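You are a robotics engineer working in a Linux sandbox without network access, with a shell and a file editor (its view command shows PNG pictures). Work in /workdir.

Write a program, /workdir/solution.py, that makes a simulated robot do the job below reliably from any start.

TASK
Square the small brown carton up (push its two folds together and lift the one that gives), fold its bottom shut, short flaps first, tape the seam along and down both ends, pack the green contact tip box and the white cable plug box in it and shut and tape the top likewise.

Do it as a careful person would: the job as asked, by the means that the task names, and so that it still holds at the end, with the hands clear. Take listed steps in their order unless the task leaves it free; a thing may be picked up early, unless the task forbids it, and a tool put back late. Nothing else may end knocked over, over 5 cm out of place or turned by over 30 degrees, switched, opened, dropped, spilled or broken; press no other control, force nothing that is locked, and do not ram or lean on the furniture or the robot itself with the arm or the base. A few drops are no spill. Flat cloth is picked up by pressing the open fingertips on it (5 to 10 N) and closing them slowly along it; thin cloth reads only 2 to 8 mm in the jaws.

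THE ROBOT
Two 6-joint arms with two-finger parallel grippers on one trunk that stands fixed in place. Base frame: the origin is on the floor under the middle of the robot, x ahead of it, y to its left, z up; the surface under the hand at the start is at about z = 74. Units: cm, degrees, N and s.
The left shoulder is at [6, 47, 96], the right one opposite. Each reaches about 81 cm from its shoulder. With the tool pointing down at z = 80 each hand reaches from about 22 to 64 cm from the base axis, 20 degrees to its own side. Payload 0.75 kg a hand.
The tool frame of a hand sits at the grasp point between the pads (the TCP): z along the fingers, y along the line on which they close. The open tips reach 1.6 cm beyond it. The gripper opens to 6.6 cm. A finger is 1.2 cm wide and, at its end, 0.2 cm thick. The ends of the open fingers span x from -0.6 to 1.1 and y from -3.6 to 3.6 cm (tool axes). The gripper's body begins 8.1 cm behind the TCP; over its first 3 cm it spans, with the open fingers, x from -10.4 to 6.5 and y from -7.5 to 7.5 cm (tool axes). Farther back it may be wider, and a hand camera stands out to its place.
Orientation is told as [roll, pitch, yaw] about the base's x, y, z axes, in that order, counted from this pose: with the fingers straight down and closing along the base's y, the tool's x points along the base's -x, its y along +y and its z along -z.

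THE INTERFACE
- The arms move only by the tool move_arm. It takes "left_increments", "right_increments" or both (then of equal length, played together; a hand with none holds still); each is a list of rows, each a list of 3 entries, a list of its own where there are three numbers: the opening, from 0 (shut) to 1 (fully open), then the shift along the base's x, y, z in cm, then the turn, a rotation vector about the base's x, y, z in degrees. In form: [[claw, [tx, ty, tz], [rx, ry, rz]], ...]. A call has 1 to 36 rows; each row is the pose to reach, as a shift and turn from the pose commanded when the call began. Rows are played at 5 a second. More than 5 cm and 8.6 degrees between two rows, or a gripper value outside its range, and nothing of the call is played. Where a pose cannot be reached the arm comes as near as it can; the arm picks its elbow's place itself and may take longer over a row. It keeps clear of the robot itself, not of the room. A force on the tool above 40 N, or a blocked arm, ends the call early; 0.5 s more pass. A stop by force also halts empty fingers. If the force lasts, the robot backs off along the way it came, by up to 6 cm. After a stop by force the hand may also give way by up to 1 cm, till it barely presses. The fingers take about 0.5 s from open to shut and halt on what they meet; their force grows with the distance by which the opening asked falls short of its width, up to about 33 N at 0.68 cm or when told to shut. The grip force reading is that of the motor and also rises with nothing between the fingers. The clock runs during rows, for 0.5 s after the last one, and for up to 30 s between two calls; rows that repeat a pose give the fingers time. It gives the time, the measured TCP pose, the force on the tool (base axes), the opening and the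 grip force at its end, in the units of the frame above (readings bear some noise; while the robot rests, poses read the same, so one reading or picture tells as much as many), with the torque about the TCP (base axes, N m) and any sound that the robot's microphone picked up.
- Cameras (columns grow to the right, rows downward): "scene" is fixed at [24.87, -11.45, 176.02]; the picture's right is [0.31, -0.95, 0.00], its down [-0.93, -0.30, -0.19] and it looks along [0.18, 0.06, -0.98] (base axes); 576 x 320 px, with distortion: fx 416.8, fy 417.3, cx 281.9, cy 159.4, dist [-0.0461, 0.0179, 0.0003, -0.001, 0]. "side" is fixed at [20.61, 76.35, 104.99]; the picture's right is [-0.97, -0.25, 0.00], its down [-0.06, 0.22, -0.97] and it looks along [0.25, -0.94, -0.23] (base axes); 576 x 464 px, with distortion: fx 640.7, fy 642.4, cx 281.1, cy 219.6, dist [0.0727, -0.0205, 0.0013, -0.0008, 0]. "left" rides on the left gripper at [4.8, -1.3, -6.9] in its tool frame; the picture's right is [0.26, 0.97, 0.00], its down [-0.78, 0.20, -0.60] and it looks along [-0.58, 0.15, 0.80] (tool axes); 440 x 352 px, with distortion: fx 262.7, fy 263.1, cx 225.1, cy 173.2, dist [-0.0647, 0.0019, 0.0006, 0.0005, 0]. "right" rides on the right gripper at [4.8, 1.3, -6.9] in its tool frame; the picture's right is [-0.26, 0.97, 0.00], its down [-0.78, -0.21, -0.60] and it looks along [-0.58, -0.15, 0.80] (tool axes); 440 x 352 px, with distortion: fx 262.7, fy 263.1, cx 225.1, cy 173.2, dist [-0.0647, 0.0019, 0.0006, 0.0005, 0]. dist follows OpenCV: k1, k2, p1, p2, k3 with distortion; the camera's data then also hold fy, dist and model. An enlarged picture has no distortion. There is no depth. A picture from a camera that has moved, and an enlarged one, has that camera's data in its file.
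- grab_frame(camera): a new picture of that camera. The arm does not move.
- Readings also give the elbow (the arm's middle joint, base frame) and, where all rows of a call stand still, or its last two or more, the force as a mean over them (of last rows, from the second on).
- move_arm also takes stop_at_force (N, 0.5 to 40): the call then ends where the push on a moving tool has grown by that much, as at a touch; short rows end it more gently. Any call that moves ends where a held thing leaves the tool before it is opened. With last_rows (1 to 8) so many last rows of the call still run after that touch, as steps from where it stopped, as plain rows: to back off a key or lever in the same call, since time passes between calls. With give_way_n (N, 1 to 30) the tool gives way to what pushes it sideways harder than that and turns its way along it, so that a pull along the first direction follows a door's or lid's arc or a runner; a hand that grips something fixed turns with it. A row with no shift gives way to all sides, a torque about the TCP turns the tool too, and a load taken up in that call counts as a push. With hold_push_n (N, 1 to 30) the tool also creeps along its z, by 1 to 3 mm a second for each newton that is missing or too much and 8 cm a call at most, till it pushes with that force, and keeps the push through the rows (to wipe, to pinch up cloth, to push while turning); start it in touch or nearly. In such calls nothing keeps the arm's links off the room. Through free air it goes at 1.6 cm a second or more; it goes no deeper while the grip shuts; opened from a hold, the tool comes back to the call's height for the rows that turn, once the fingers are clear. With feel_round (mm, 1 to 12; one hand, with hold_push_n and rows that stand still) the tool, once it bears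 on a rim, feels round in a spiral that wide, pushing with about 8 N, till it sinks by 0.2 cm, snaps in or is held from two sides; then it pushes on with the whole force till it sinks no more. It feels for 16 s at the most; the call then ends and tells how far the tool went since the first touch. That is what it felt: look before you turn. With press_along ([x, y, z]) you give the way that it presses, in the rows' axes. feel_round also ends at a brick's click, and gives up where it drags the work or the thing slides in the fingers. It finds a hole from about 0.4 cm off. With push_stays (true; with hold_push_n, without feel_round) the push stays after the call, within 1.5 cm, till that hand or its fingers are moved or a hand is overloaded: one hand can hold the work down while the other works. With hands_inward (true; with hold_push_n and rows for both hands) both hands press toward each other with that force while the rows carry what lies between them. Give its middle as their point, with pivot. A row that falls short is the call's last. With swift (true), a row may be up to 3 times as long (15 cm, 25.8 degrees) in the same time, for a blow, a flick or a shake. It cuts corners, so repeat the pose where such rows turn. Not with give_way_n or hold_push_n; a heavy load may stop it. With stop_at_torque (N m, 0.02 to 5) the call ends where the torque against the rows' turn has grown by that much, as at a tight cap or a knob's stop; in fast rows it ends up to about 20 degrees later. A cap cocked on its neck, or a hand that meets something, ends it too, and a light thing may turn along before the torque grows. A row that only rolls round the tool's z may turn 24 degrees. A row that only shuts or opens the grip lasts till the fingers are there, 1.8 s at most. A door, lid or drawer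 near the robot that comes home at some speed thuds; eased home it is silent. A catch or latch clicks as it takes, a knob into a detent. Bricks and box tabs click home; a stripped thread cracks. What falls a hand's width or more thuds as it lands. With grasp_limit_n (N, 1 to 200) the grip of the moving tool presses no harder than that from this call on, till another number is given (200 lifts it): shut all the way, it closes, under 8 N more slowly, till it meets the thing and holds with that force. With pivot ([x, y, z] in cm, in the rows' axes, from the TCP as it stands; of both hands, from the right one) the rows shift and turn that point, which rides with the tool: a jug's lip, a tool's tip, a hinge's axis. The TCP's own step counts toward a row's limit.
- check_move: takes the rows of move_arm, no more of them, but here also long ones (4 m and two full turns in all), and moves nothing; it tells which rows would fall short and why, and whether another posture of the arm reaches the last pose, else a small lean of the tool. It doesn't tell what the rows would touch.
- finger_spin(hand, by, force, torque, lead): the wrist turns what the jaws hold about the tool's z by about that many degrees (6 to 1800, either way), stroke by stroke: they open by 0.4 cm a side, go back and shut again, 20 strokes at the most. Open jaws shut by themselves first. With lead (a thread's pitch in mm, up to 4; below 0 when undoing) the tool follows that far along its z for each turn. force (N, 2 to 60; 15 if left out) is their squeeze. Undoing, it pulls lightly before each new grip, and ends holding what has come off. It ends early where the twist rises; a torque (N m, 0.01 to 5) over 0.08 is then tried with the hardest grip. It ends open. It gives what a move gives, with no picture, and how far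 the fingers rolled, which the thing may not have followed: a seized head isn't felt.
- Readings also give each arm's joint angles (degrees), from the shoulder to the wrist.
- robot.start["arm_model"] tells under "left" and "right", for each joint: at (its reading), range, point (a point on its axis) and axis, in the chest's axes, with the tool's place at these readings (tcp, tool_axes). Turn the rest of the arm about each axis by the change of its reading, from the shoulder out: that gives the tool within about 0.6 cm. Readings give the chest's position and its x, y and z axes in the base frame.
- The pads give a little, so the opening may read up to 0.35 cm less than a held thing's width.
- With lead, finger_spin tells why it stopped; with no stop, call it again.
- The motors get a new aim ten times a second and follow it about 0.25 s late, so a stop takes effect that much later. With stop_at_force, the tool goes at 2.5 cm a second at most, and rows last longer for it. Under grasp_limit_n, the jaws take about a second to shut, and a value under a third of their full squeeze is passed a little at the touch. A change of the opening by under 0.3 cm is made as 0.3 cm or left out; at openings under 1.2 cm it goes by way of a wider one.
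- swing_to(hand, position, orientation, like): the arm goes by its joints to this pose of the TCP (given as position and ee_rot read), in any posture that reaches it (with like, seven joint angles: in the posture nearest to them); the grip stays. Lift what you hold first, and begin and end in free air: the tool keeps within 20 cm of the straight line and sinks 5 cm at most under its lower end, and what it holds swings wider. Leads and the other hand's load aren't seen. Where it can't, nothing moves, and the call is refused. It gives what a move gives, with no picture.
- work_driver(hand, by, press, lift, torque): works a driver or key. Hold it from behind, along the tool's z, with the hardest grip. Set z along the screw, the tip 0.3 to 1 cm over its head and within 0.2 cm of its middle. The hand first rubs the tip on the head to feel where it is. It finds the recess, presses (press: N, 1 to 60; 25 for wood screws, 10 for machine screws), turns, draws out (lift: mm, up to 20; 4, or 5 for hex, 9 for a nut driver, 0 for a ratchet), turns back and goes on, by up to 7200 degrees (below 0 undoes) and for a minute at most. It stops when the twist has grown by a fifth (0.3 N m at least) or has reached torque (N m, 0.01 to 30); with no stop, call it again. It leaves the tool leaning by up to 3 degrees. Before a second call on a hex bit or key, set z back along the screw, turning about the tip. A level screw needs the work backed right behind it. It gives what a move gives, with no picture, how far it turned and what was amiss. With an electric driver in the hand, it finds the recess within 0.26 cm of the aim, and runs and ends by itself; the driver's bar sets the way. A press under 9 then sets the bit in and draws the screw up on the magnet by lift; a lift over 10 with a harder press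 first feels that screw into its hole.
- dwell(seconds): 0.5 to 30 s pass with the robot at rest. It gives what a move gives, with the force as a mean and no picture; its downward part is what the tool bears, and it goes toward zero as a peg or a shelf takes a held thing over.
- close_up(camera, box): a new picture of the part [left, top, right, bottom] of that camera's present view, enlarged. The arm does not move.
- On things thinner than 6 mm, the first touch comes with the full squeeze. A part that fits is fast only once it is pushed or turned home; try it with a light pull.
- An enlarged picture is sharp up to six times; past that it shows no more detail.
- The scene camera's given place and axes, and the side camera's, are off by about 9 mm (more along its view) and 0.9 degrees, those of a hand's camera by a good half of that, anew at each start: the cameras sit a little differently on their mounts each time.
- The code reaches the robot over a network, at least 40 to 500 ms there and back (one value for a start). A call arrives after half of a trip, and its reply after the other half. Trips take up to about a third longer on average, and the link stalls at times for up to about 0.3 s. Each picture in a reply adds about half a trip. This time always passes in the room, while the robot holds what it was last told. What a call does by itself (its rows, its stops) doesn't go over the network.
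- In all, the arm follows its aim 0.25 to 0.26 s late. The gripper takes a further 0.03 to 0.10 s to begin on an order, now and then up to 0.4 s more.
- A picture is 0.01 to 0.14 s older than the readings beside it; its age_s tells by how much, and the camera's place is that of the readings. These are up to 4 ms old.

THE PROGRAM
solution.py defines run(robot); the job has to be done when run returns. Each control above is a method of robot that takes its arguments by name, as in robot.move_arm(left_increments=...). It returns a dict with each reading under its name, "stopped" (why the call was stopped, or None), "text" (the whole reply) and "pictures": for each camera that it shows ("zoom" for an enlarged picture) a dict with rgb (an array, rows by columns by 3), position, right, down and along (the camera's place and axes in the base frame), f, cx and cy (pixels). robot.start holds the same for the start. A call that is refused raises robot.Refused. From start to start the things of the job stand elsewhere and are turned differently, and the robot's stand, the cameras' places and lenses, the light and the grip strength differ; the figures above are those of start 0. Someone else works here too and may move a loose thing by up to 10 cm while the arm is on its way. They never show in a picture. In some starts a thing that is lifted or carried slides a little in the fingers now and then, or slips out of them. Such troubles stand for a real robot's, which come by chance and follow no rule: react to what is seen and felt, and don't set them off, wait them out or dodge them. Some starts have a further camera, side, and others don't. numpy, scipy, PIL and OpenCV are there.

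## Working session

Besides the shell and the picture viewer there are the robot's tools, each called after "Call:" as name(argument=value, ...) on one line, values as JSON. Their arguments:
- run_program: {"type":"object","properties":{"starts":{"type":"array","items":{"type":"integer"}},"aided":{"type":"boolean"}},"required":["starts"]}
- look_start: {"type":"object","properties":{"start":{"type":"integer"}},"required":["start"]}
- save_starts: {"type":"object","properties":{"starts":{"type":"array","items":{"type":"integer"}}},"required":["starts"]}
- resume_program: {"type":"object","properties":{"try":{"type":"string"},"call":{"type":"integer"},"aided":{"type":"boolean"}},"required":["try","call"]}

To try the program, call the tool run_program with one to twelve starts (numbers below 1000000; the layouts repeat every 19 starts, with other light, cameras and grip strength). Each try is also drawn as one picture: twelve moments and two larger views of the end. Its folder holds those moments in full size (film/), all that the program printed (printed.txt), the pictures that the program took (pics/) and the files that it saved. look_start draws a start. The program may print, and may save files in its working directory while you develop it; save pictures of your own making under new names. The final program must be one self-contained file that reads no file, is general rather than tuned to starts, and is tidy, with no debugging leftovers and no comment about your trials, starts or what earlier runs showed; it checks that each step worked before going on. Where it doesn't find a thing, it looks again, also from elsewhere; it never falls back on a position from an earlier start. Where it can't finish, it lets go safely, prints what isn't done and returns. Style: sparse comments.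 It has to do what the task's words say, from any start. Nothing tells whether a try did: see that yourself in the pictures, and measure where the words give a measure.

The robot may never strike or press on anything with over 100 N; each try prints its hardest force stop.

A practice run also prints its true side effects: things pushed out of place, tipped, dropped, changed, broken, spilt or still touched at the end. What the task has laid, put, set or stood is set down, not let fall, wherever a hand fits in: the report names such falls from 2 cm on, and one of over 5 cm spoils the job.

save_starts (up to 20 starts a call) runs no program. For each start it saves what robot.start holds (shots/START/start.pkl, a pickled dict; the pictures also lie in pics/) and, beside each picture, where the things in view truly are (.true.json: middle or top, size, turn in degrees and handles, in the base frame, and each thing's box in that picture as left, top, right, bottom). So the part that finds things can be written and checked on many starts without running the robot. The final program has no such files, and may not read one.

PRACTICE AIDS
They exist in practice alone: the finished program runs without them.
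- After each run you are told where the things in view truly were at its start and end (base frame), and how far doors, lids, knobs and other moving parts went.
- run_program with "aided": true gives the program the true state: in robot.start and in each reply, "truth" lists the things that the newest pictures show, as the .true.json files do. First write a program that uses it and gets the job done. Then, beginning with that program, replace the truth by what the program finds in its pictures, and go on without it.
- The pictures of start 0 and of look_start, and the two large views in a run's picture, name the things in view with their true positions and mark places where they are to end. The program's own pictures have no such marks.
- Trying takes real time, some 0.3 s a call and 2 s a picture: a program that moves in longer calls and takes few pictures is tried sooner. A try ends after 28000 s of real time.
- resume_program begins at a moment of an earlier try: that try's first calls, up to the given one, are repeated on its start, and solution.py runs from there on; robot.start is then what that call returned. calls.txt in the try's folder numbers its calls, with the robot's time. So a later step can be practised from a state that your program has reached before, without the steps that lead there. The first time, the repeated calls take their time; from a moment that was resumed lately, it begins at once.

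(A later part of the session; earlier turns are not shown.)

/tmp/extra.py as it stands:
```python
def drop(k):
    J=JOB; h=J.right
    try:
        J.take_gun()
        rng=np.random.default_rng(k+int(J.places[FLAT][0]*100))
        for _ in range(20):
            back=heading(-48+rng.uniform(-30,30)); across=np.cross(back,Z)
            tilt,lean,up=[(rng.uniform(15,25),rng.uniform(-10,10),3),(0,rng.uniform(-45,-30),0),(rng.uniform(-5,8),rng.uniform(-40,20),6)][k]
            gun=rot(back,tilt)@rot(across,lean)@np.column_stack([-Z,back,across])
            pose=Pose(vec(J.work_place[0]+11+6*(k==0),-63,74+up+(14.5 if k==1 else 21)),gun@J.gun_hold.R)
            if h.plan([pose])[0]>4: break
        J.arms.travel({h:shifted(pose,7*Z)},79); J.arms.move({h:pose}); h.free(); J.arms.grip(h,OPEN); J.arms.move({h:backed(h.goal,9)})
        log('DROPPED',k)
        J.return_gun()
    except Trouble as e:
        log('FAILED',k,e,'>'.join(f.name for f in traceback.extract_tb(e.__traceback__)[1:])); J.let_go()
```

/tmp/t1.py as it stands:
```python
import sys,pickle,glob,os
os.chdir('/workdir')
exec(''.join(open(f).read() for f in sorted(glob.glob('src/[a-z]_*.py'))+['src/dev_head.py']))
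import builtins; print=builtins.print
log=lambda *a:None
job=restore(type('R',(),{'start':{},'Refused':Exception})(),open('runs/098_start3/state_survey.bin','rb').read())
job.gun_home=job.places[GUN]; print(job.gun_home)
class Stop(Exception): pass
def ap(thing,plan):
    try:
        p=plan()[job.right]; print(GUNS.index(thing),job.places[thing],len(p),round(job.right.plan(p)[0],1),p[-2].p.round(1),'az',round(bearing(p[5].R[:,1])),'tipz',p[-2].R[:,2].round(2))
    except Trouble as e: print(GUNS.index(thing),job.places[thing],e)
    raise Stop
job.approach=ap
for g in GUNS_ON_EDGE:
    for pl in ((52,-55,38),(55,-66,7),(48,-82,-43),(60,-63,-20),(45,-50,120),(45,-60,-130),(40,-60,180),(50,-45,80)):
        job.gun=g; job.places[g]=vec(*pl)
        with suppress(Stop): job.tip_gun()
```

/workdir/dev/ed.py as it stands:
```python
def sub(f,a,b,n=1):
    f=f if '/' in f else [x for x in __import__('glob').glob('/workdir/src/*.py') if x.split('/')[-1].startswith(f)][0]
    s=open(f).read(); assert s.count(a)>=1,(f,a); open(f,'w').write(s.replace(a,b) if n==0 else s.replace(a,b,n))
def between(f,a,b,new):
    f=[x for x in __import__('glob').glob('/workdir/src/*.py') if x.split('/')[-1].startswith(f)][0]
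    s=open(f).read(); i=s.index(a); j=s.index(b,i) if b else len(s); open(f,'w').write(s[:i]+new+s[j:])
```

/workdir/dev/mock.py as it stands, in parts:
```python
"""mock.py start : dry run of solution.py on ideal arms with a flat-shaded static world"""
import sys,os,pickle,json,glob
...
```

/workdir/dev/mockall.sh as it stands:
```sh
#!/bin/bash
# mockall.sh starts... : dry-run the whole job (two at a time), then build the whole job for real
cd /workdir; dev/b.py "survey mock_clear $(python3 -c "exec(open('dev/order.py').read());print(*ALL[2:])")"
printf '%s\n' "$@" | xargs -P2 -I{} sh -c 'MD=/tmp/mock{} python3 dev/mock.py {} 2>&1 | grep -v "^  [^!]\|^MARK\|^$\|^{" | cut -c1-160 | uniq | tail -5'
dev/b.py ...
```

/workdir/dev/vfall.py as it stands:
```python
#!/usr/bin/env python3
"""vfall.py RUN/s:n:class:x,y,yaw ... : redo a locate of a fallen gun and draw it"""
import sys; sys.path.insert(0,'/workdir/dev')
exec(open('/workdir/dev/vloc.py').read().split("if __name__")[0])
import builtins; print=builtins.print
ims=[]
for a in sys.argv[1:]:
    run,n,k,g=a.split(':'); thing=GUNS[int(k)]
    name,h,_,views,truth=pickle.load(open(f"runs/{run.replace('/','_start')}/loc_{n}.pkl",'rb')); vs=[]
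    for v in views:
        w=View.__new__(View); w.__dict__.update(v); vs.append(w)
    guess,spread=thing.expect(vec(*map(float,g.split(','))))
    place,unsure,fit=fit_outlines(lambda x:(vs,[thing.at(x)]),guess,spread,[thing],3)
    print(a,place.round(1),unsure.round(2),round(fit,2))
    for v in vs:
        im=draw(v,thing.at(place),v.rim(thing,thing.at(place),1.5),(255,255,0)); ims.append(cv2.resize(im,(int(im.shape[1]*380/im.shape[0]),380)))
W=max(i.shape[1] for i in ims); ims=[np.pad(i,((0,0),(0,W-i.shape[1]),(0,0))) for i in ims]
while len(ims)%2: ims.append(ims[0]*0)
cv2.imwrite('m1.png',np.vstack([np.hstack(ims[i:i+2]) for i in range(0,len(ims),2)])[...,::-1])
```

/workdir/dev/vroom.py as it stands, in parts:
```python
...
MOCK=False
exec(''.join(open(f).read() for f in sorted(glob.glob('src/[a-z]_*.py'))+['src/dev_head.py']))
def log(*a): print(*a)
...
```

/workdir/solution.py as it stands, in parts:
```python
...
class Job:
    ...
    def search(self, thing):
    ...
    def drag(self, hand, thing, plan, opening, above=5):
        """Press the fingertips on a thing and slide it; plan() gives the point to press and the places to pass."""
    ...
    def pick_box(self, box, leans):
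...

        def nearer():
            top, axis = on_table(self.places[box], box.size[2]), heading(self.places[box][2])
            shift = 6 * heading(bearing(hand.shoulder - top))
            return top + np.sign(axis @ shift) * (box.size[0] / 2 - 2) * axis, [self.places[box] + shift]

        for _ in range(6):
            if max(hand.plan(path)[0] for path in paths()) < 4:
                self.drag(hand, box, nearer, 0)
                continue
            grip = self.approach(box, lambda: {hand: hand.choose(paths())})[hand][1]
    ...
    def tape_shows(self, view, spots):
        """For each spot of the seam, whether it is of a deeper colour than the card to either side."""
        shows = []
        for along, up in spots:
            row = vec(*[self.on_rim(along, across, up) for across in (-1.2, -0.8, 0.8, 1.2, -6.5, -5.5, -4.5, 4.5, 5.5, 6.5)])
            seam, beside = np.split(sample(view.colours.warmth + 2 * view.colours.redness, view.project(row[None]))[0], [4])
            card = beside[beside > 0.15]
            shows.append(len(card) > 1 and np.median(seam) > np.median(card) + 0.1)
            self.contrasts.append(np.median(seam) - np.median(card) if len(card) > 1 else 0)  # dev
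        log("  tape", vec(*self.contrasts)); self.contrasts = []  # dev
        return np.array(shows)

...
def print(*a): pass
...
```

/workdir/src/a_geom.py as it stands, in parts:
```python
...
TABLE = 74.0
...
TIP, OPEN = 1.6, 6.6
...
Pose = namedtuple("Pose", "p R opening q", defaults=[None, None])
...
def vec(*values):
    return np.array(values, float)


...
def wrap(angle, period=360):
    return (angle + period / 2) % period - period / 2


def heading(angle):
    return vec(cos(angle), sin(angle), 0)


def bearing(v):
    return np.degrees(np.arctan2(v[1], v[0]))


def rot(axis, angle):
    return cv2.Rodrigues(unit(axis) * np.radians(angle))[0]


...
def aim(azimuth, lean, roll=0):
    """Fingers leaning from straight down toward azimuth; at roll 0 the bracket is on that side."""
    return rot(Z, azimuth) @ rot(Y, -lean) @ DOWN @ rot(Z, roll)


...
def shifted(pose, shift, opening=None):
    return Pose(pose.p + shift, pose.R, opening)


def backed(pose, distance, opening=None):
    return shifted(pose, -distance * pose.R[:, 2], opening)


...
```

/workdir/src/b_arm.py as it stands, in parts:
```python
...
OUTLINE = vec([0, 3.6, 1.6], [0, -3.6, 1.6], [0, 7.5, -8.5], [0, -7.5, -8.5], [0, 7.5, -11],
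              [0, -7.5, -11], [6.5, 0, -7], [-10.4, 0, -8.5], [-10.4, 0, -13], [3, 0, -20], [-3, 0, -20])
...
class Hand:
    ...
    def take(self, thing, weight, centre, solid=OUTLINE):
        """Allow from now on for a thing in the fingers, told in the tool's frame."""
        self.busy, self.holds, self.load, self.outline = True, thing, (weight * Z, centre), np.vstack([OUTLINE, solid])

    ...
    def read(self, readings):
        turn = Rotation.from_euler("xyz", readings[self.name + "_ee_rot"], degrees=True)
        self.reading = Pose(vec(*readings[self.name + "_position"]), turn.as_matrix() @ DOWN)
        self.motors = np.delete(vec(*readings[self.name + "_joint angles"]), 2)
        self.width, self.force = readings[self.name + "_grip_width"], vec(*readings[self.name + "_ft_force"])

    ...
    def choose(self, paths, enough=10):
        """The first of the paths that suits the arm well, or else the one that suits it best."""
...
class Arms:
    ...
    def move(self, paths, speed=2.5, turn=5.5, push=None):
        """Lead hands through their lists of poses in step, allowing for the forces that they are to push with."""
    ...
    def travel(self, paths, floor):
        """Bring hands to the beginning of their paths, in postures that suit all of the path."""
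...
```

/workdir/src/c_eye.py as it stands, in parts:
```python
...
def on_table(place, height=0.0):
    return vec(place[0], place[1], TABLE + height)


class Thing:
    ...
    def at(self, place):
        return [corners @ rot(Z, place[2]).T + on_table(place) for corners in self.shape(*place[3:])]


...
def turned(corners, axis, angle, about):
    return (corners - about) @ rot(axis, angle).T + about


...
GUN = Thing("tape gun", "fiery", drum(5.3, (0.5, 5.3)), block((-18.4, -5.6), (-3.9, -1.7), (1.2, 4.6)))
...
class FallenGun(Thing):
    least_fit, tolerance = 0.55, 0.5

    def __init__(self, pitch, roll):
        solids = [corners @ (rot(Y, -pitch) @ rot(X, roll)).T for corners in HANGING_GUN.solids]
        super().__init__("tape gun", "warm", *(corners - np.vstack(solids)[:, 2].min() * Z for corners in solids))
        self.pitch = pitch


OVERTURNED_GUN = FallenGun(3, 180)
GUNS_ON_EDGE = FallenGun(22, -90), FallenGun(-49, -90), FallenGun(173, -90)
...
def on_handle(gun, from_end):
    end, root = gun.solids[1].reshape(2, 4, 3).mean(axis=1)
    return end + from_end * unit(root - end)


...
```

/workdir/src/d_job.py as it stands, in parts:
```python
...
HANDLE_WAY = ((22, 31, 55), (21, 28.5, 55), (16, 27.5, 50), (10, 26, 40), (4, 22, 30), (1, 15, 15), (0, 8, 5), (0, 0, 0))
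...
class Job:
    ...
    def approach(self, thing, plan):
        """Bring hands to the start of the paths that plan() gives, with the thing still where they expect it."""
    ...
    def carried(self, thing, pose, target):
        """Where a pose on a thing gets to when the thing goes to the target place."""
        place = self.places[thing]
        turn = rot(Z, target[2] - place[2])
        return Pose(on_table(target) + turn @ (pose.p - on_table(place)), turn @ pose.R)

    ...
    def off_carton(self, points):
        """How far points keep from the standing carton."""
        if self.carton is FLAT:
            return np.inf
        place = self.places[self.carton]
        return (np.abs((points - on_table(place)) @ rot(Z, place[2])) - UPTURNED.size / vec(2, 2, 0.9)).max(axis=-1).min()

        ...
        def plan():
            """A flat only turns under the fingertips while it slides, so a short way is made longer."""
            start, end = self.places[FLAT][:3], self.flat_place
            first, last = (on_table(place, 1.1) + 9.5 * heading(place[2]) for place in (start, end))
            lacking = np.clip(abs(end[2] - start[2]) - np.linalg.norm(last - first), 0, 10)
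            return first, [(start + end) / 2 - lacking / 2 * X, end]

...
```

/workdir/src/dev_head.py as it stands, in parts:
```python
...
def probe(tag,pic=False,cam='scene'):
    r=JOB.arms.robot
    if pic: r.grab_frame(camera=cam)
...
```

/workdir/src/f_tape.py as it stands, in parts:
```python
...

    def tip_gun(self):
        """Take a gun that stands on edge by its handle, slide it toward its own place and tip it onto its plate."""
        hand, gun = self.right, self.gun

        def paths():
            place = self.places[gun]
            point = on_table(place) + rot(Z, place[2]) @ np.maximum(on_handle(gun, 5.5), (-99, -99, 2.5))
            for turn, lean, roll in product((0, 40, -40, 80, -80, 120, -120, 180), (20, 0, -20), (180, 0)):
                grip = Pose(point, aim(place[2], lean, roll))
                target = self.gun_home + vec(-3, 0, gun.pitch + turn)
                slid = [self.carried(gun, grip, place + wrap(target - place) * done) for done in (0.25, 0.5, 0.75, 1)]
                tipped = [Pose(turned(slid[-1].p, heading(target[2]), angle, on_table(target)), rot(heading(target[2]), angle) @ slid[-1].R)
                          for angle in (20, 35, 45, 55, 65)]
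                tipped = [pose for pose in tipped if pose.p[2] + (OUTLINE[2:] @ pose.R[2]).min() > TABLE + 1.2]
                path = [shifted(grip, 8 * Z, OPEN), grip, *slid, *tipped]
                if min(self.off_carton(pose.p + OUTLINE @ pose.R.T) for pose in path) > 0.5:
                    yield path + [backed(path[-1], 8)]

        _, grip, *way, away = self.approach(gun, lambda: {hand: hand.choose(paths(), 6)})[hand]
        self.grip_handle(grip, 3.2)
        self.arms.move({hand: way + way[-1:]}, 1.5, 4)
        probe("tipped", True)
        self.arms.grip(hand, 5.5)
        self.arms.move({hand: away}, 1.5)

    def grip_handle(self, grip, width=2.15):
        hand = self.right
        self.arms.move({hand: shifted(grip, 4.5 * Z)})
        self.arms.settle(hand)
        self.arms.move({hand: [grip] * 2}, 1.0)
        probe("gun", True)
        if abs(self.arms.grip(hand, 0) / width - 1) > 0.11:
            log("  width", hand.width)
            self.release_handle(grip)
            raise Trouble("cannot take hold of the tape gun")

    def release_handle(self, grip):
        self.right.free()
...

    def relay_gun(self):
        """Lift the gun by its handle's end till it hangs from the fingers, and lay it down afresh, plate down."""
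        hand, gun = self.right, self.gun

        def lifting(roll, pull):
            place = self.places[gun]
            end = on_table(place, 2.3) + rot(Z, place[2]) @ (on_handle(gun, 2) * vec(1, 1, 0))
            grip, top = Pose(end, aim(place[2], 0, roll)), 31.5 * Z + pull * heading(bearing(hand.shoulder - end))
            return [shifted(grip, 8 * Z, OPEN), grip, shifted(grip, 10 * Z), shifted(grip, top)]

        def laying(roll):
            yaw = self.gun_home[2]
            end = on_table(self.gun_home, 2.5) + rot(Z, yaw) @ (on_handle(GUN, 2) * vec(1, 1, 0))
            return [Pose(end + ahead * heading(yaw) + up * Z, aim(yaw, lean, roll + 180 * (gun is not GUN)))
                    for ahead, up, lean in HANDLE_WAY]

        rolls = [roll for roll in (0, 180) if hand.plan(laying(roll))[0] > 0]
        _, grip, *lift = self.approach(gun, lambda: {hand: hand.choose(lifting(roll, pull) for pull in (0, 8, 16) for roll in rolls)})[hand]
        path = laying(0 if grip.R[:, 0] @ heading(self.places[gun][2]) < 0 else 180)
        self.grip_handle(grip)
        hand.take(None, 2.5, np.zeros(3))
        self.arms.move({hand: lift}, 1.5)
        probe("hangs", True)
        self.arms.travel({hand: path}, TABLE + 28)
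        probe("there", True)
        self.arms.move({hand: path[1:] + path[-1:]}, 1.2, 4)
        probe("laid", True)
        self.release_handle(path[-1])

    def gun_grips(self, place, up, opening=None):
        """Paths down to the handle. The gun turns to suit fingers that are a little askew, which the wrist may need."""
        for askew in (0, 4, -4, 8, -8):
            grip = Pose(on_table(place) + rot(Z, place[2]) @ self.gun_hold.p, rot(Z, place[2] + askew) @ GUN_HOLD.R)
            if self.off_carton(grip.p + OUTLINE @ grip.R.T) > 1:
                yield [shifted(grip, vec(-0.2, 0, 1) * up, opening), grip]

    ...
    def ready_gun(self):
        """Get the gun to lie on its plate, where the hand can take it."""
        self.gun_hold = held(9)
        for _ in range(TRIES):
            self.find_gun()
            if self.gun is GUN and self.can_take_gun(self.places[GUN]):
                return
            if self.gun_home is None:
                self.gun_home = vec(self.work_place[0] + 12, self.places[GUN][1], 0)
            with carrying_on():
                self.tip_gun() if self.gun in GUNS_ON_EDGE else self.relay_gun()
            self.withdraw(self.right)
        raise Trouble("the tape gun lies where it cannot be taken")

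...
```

View /workdir/m1.png

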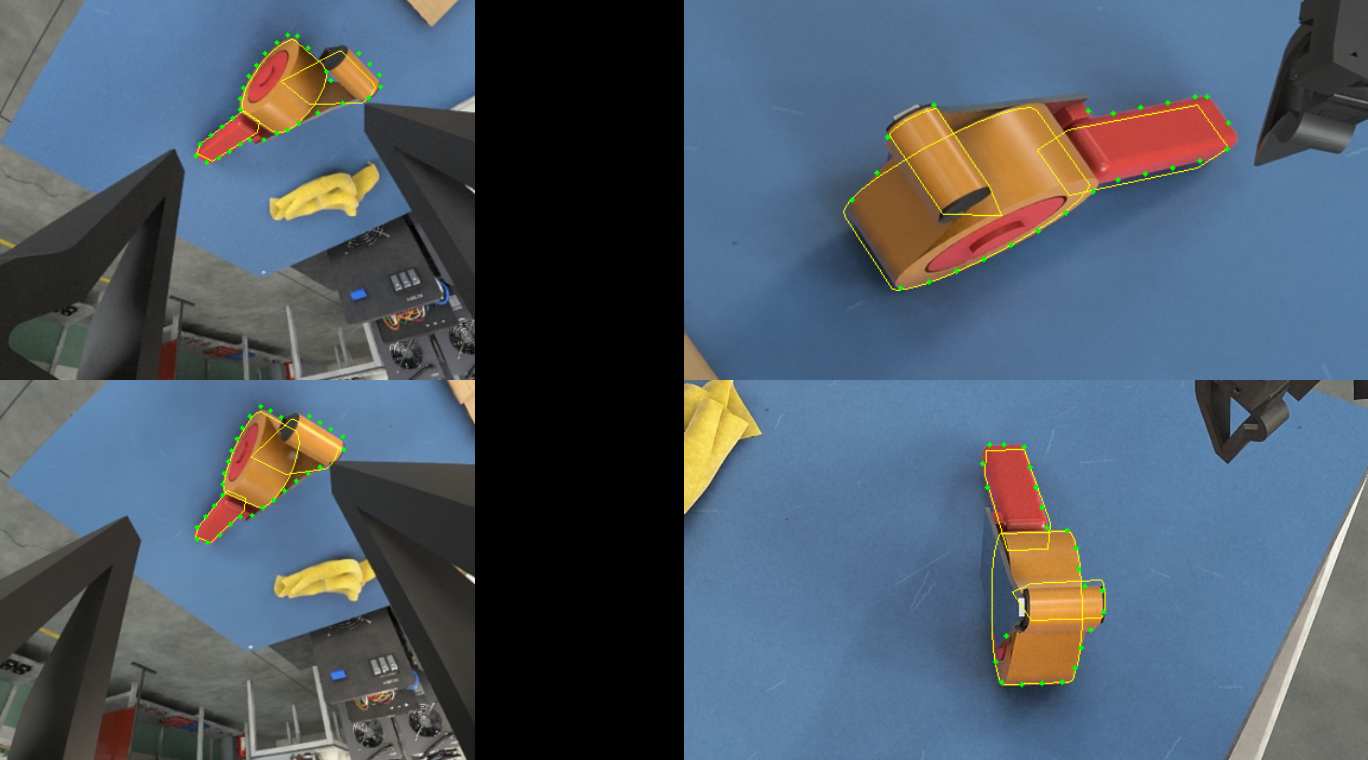

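```bash
cd /workdir && cat > /tmp/e3.py <<'EOF'
exec(open('dev/ed.py').read())
between('f_','    def tip_gun(self):','    def grip_handle','''    def slide_gun(self):
        """Take a fallen gun by its handle and slide it round toward its own place; tip it over if it stands on edge."""
        hand, gun = self.right, self.gun
        on_edge = gun in GUNS_ON_EDGE

        def grips():
            place = self.places[gun]
            for slant, lean, from_end, roll in product((0, 12, -12), (20, 0, -20, -40), (5.5, 8.5), (180, 0)):
                point = on_table(place) + rot(Z, place[2]) @ np.maximum(on_handle(gun, from_end), (-99, -99, 2.5))
                grip = Pose(point, rot(heading(place[2]), slant) @ aim(place[2], lean, roll))
                path = [shifted(grip, 8 * Z, OPEN), grip]
                if np.linalg.norm(point + OUTLINE @ grip.R.T - gun.at(place)[0].mean(axis=0), axis=1).min() > 7.5 and hand.plan(path)[0] > 0:
                    yield path

        def paths():
            place = self.places[gun]
            for turn, (above, grip) in product((0, 40, -40, 80, -80, 120, -120, 180), grips()):
                target = self.gun_home + vec(-2, 0, turn + (gun.pitch if on_edge else 0))
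                way = [self.carried(gun, grip, place + wrap(target - place) * done) for done in (0.25, 0.5, 0.75, 1)]
                axis = heading(target[2])
                tipped = [Pose(turned(way[-1].p, axis, angle, on_table(target)), rot(axis, angle) @ way[-1].R) for angle in range(25, 66, 10)]
                way += [pose for pose in tipped if on_edge and pose.p[2] + (OUTLINE[2:] @ pose.R[2]).min() > TABLE + 1.2]
                if min(self.off_carton(pose.p + OUTLINE @ pose.R.T) for pose in (grip, *way)) > 0.5:
                    yield [above, grip, *way, backed(way[-1], 8)]

        _, grip, *way, away = self.approach(gun, lambda: {hand: hand.choose(paths(), 5)})[hand]
        self.grip_handle(grip, 3.2 if on_edge else 2.15)
        self.arms.move({hand: way + way[-1:]}, 1.5, 4)
        probe("slid", True)
        self.arms.grip(hand, 5.5)
        self.arms.move({hand: away}, 1.5)

''')
between('f_','    def relay_gun(self):','    def gun_grips','''    def handle_end(self, gun, place, height):
        return on_table(place, height) + rot(Z, place[2]) @ (on_handle(gun, 2) * vec(1, 1, 0))

    def overturn_gun(self):
        """Lift a gun that lies plate up by its handle's end, till it hangs from the fingers, and lay it down the other way."""
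        hand, gun = self.right, self.gun

        def lifting(roll, pull):
            end = self.handle_end(gun, self.places[gun], 2.3)
            grip, top = Pose(end, aim(self.places[gun][2], 0, roll)), 31.5 * Z + pull * heading(bearing(hand.shoulder - end))
            return [shifted(grip, 8 * Z, OPEN), grip, shifted(grip, 10 * Z), shifted(grip, top)]

        def laying(roll):
            yaw, end = self.gun_home[2], self.handle_end(GUN, self.gun_home, 2.5)
            return [Pose(end + ahead * heading(yaw) + up * Z, aim(yaw, lean, roll + 180)) for ahead, up, lean in HANDLE_WAY]

        rolls = [roll for roll in (0, 180) if hand.plan(laying(roll))[0] > 0]
        if not any(hand.plan(lifting(roll, 16))[0] > 1 for roll in rolls):
            return self.slide_gun()
        _, grip, *lift = self.approach(gun, lambda: {hand: hand.choose(lifting(roll, pull) for pull in (0, 8, 16) for roll in rolls)})[hand]
        path = laying(0 if grip.R[:, 0] @ heading(self.places[gun][2]) < 0 else 180)
        self.grip_handle(grip)
        hand.take(None, 2.5, np.zeros(3))
        self.arms.move({hand: lift}, 1.5)
        self.arms.travel({hand: path}, TABLE + 28)
        self.arms.move({hand: path[1:] + path[-1:]}, 1.2, 4)
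        probe("laid", True)
        self.release_handle(path[-1])

''')
sub('f_','self.tip_gun() if self.gun in GUNS_ON_EDGE else self.relay_gun()','self.overturn_gun() if self.gun is OVERTURNED_GUN else self.slide_gun()')
sub('c_','least_fit, tolerance = 0.55, 0.5','least_fit, tolerance = 0.42, 0.5')
EOF
python3 /tmp/e3.py; sed -i 's/for g in GUNS_ON_EDGE/for g in GUNS/; s/job.tip_gun()/job.slide_gun()/; s/(50,-45,80))/(60,-70,60),(58,-56,171))/; s/((52,-55,38),(55,-66,7),/(/' /tmp/t1.py; time python3 /tmp/t1.py
```

```text
[ 58.79 -59.61 -15.17]
0 [ 48. -82. -43.] 7 7.0 [ 43.6 -58.9  76.9] az 75 tipz [ 0.33 -0.09 -0.94]
0 [ 60. -63. -20.] 7 7.9 [ 43.6 -58.9  76.9] az 75 tipz [ 0.33 -0.09 -0.94]
0 [ 45. -50. 120.] 7 7.9 [ 43.6 -58.9  76.9] az 75 tipz [ 0.33 -0.09 -0.94]
0 [  45.  -60. -130.] 7 7.3 [ 43.6 -58.9  76.9] az 75 tipz [ 0.33 -0.09 -0.94]
0 [ 40. -60. 180.] 7 7.3 [ 43.6 -58.9  76.9] az 75 tipz [ 0.  0. -1.]
0 [ 60. -70.  60.] 7 5.3 [ 43.6 -58.9  76.9] az 75 tipz [ 0.28 -0.28 -0.92]
0 [ 58. -56. 171.] the right hand cannot reach its work
1 [ 48. -82. -43.] 7 7.3 [ 45.2 -53.6  76.5] az -105 tipz [ 0.33 -0.09 -0.94]
1 [ 60. -63. -20.] 7 7.9 [ 45.2 -53.6  76.5] az -105 tipz [ 0.33 -0.09 -0.94]
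1 [ 45. -50. 120.] 7 6.3 [ 45.2 -53.6  76.5] az 75 tipz [ 0.33 -0.09 -0.94]
1 [  45.  -60. -130.] 7 7.9 [ 45.2 -53.6  76.5] az -105 tipz [ 0.33 -0.09 -0.94]
1 [ 40. -60. 180.] 7 7.9 [ 45.2 -53.6  76.5] az -105 tipz [ 0.33 -0.09 -0.94]
1 [ 60. -70.  60.] 7 7.7 [ 45.2 -53.6  76.5] az 75 tipz [ 0.33 -0.09 -0.94]
1 [ 58. -56. 171.] the right hand cannot reach its work
2 [ 48. -82. -43.] 11 8.1 [ 44.  -61.8  78.3] az 97 tipz [ 0.25  0.8  -0.54]
2 [ 60. -63. -20.] 11 11.7 [ 44.  -61.8  78.3] az 97 tipz [ 0.25  0.8  -0.54]
2 [ 45. -50. 120.] 11 16.0 [ 44.  -61.8  78.3] az -83 tipz [ 0.25  0.8  -0.54]
2 [  45.  -60. -130.] 11 6.2 [ 44.  -61.8  78.3] az 97 tipz [ 0.25  0.8  -0.54]
2 [ 40. -60. 180.] 11 7.2 [ 44.  -61.8  78.3] az -83 tipz [ 0.25  0.8  -0.54]
2 [ 60. -70.  60.] 11 11.7 [ 44.  -61.8  78.3] az -83 tipz [ 0.25  0.8  -0.54]
2 [ 58. -56. 171.] the right hand cannot reach its work
3 [ 48. -82. -43.] 12 24.0 [ 41.5 -60.   83.9] az 26 tipz [ 0.82  0.39 -0.42]
3 [ 60. -63. -20.] 12 24.0 [ 41.5 -60.   83.9] az 26 tipz [ 0.82  0.39 -0.42]
3 [ 45. -50. 120.] 12 25 [ 45.3 -69.8  83.9] az 66 tipz [ 0.66  0.64 -0.4 ]
3 [  45.  -60. -130.] 12 24.0 [ 41.5 -60.   83.9] az 26 tipz [ 0.82  0.39 -0.42]
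3 [ 40. -60. 180.] 12 16.8 [ 41.5 -60.   83.9] az 26 tipz [ 0.82  0.39 -0.42]
3 [ 60. -70.  60.] 12 10.9 [ 44.2 -60.9  83. ] az 26 tipz [ 0.82  0.39 -0.42]
3 [ 58. -56. 171.] 12 25 [ 53.8 -44.6  83.9] az 126 tipz [ 0.78 -0.49 -0.4 ]
4 [ 48. -82. -43.] the right hand cannot reach its work
4 [ 60. -63. -20.] the right hand cannot reach its work
4 [ 45. -50. 120.] 11 7.7 [ 45.4 -54.7  78. ] az 68 tipz [ 0.03 -0.84 -0.54]
4 [  45.  -60. -130.] 11 6.2 [ 45.4 -54.7  78. ] az 68 tipz [ 0.03 -0.84 -0.54]
4 [ 40. -60. 180.] 11 9.1 [ 48.1 -55.8  78. ] az 68 tipz [ 0.36 -0.82 -0.44]
4 [ 60. -70.  60.] 12 7.0 [ 48.4 -55.1  77.9] az 68 tipz [ 0.03 -0.82 -0.57]
4 [ 58. -56. 171.] 11 7.4 [ 45.4 -54.7  78. ] az 68 tipz [ 0.03 -0.84 -0.54]
real	0m2.490s
user	0m2.545s
sys	0m0.076s
```

```bash
cd /workdir && cat > /tmp/e4.py <<'EOF'
exec(open('dev/ed.py').read())
sub('f_','''        _, grip, *way, away = self.approach(gun, lambda: {hand: hand.choose(paths(), 5)})[hand]
''','''        def nearer():
            roll = gun.at(self.places[gun])[0]
            top = vec(*roll.mean(axis=0)[:2], roll[:, 2].max())
            return top, [self.places[gun] + 7 * heading(bearing(hand.shoulder - top))]

        if not any(hand.plan(path)[0] > 1 for path in paths()):
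            return self.drag(hand, gun, nearer, 0)
        _, grip, *way, away = self.approach(gun, lambda: {hand: hand.choose(paths(), 5)})[hand]
''')
EOF
python3 /tmp/e4.py; rm /tmp/extra.py
cat > dev/final.py <<'EOF'
#!/usr/bin/env python3
"""final.py [out]: build the finished program (no dev code)"""
import glob,os,re,sys,ast,subprocess
os.chdir('/workdir')
text=''.join(open(f).read() for f in sorted(glob.glob('src/[a-z]_*.py')))
DEV=('probe','log','gshow','cshow')
drop=set()
for n in ast.walk(ast.parse(text)):
    if isinstance(n,ast.Expr) and isinstance(n.value,ast.Call) and getattr(n.value.func,'id','') in DEV:
        drop|=set(range(n.lineno,n.end_lineno+1))
L=[l for i,l in enumerate(text.split('\n'),1) if i not in drop and not l.endswith('# dev')]
text=re.sub(r'\n{4,}','\n\n\n','\n'.join(L)).rstrip()+'\n'
ast.parse(text)
out=sys.argv[1] if len(sys.argv)>1 else 'solution.py'
open(out,'w').write(text); print(out,text.count('\n'),'lines')
for w in ('truth','pickle','probe','traceback','open(','contrasts'):
    for l in text.split('\n'):
        if re.search(r'(?<![\w.])'+re.escape(w),l): print('!!',l)
EOF
chmod +x dev/final.py; dev/final.py /tmp/final.py; python3 -m pyflakes /tmp/final.py 2>&1 | head; dev/mockall.sh 0 3 2>&1 | tail
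```

```text
/tmp/final.py 2024 lines
python3.13: No module named pyflakes
== 3 rows 4388
== 0 rows 4480
```

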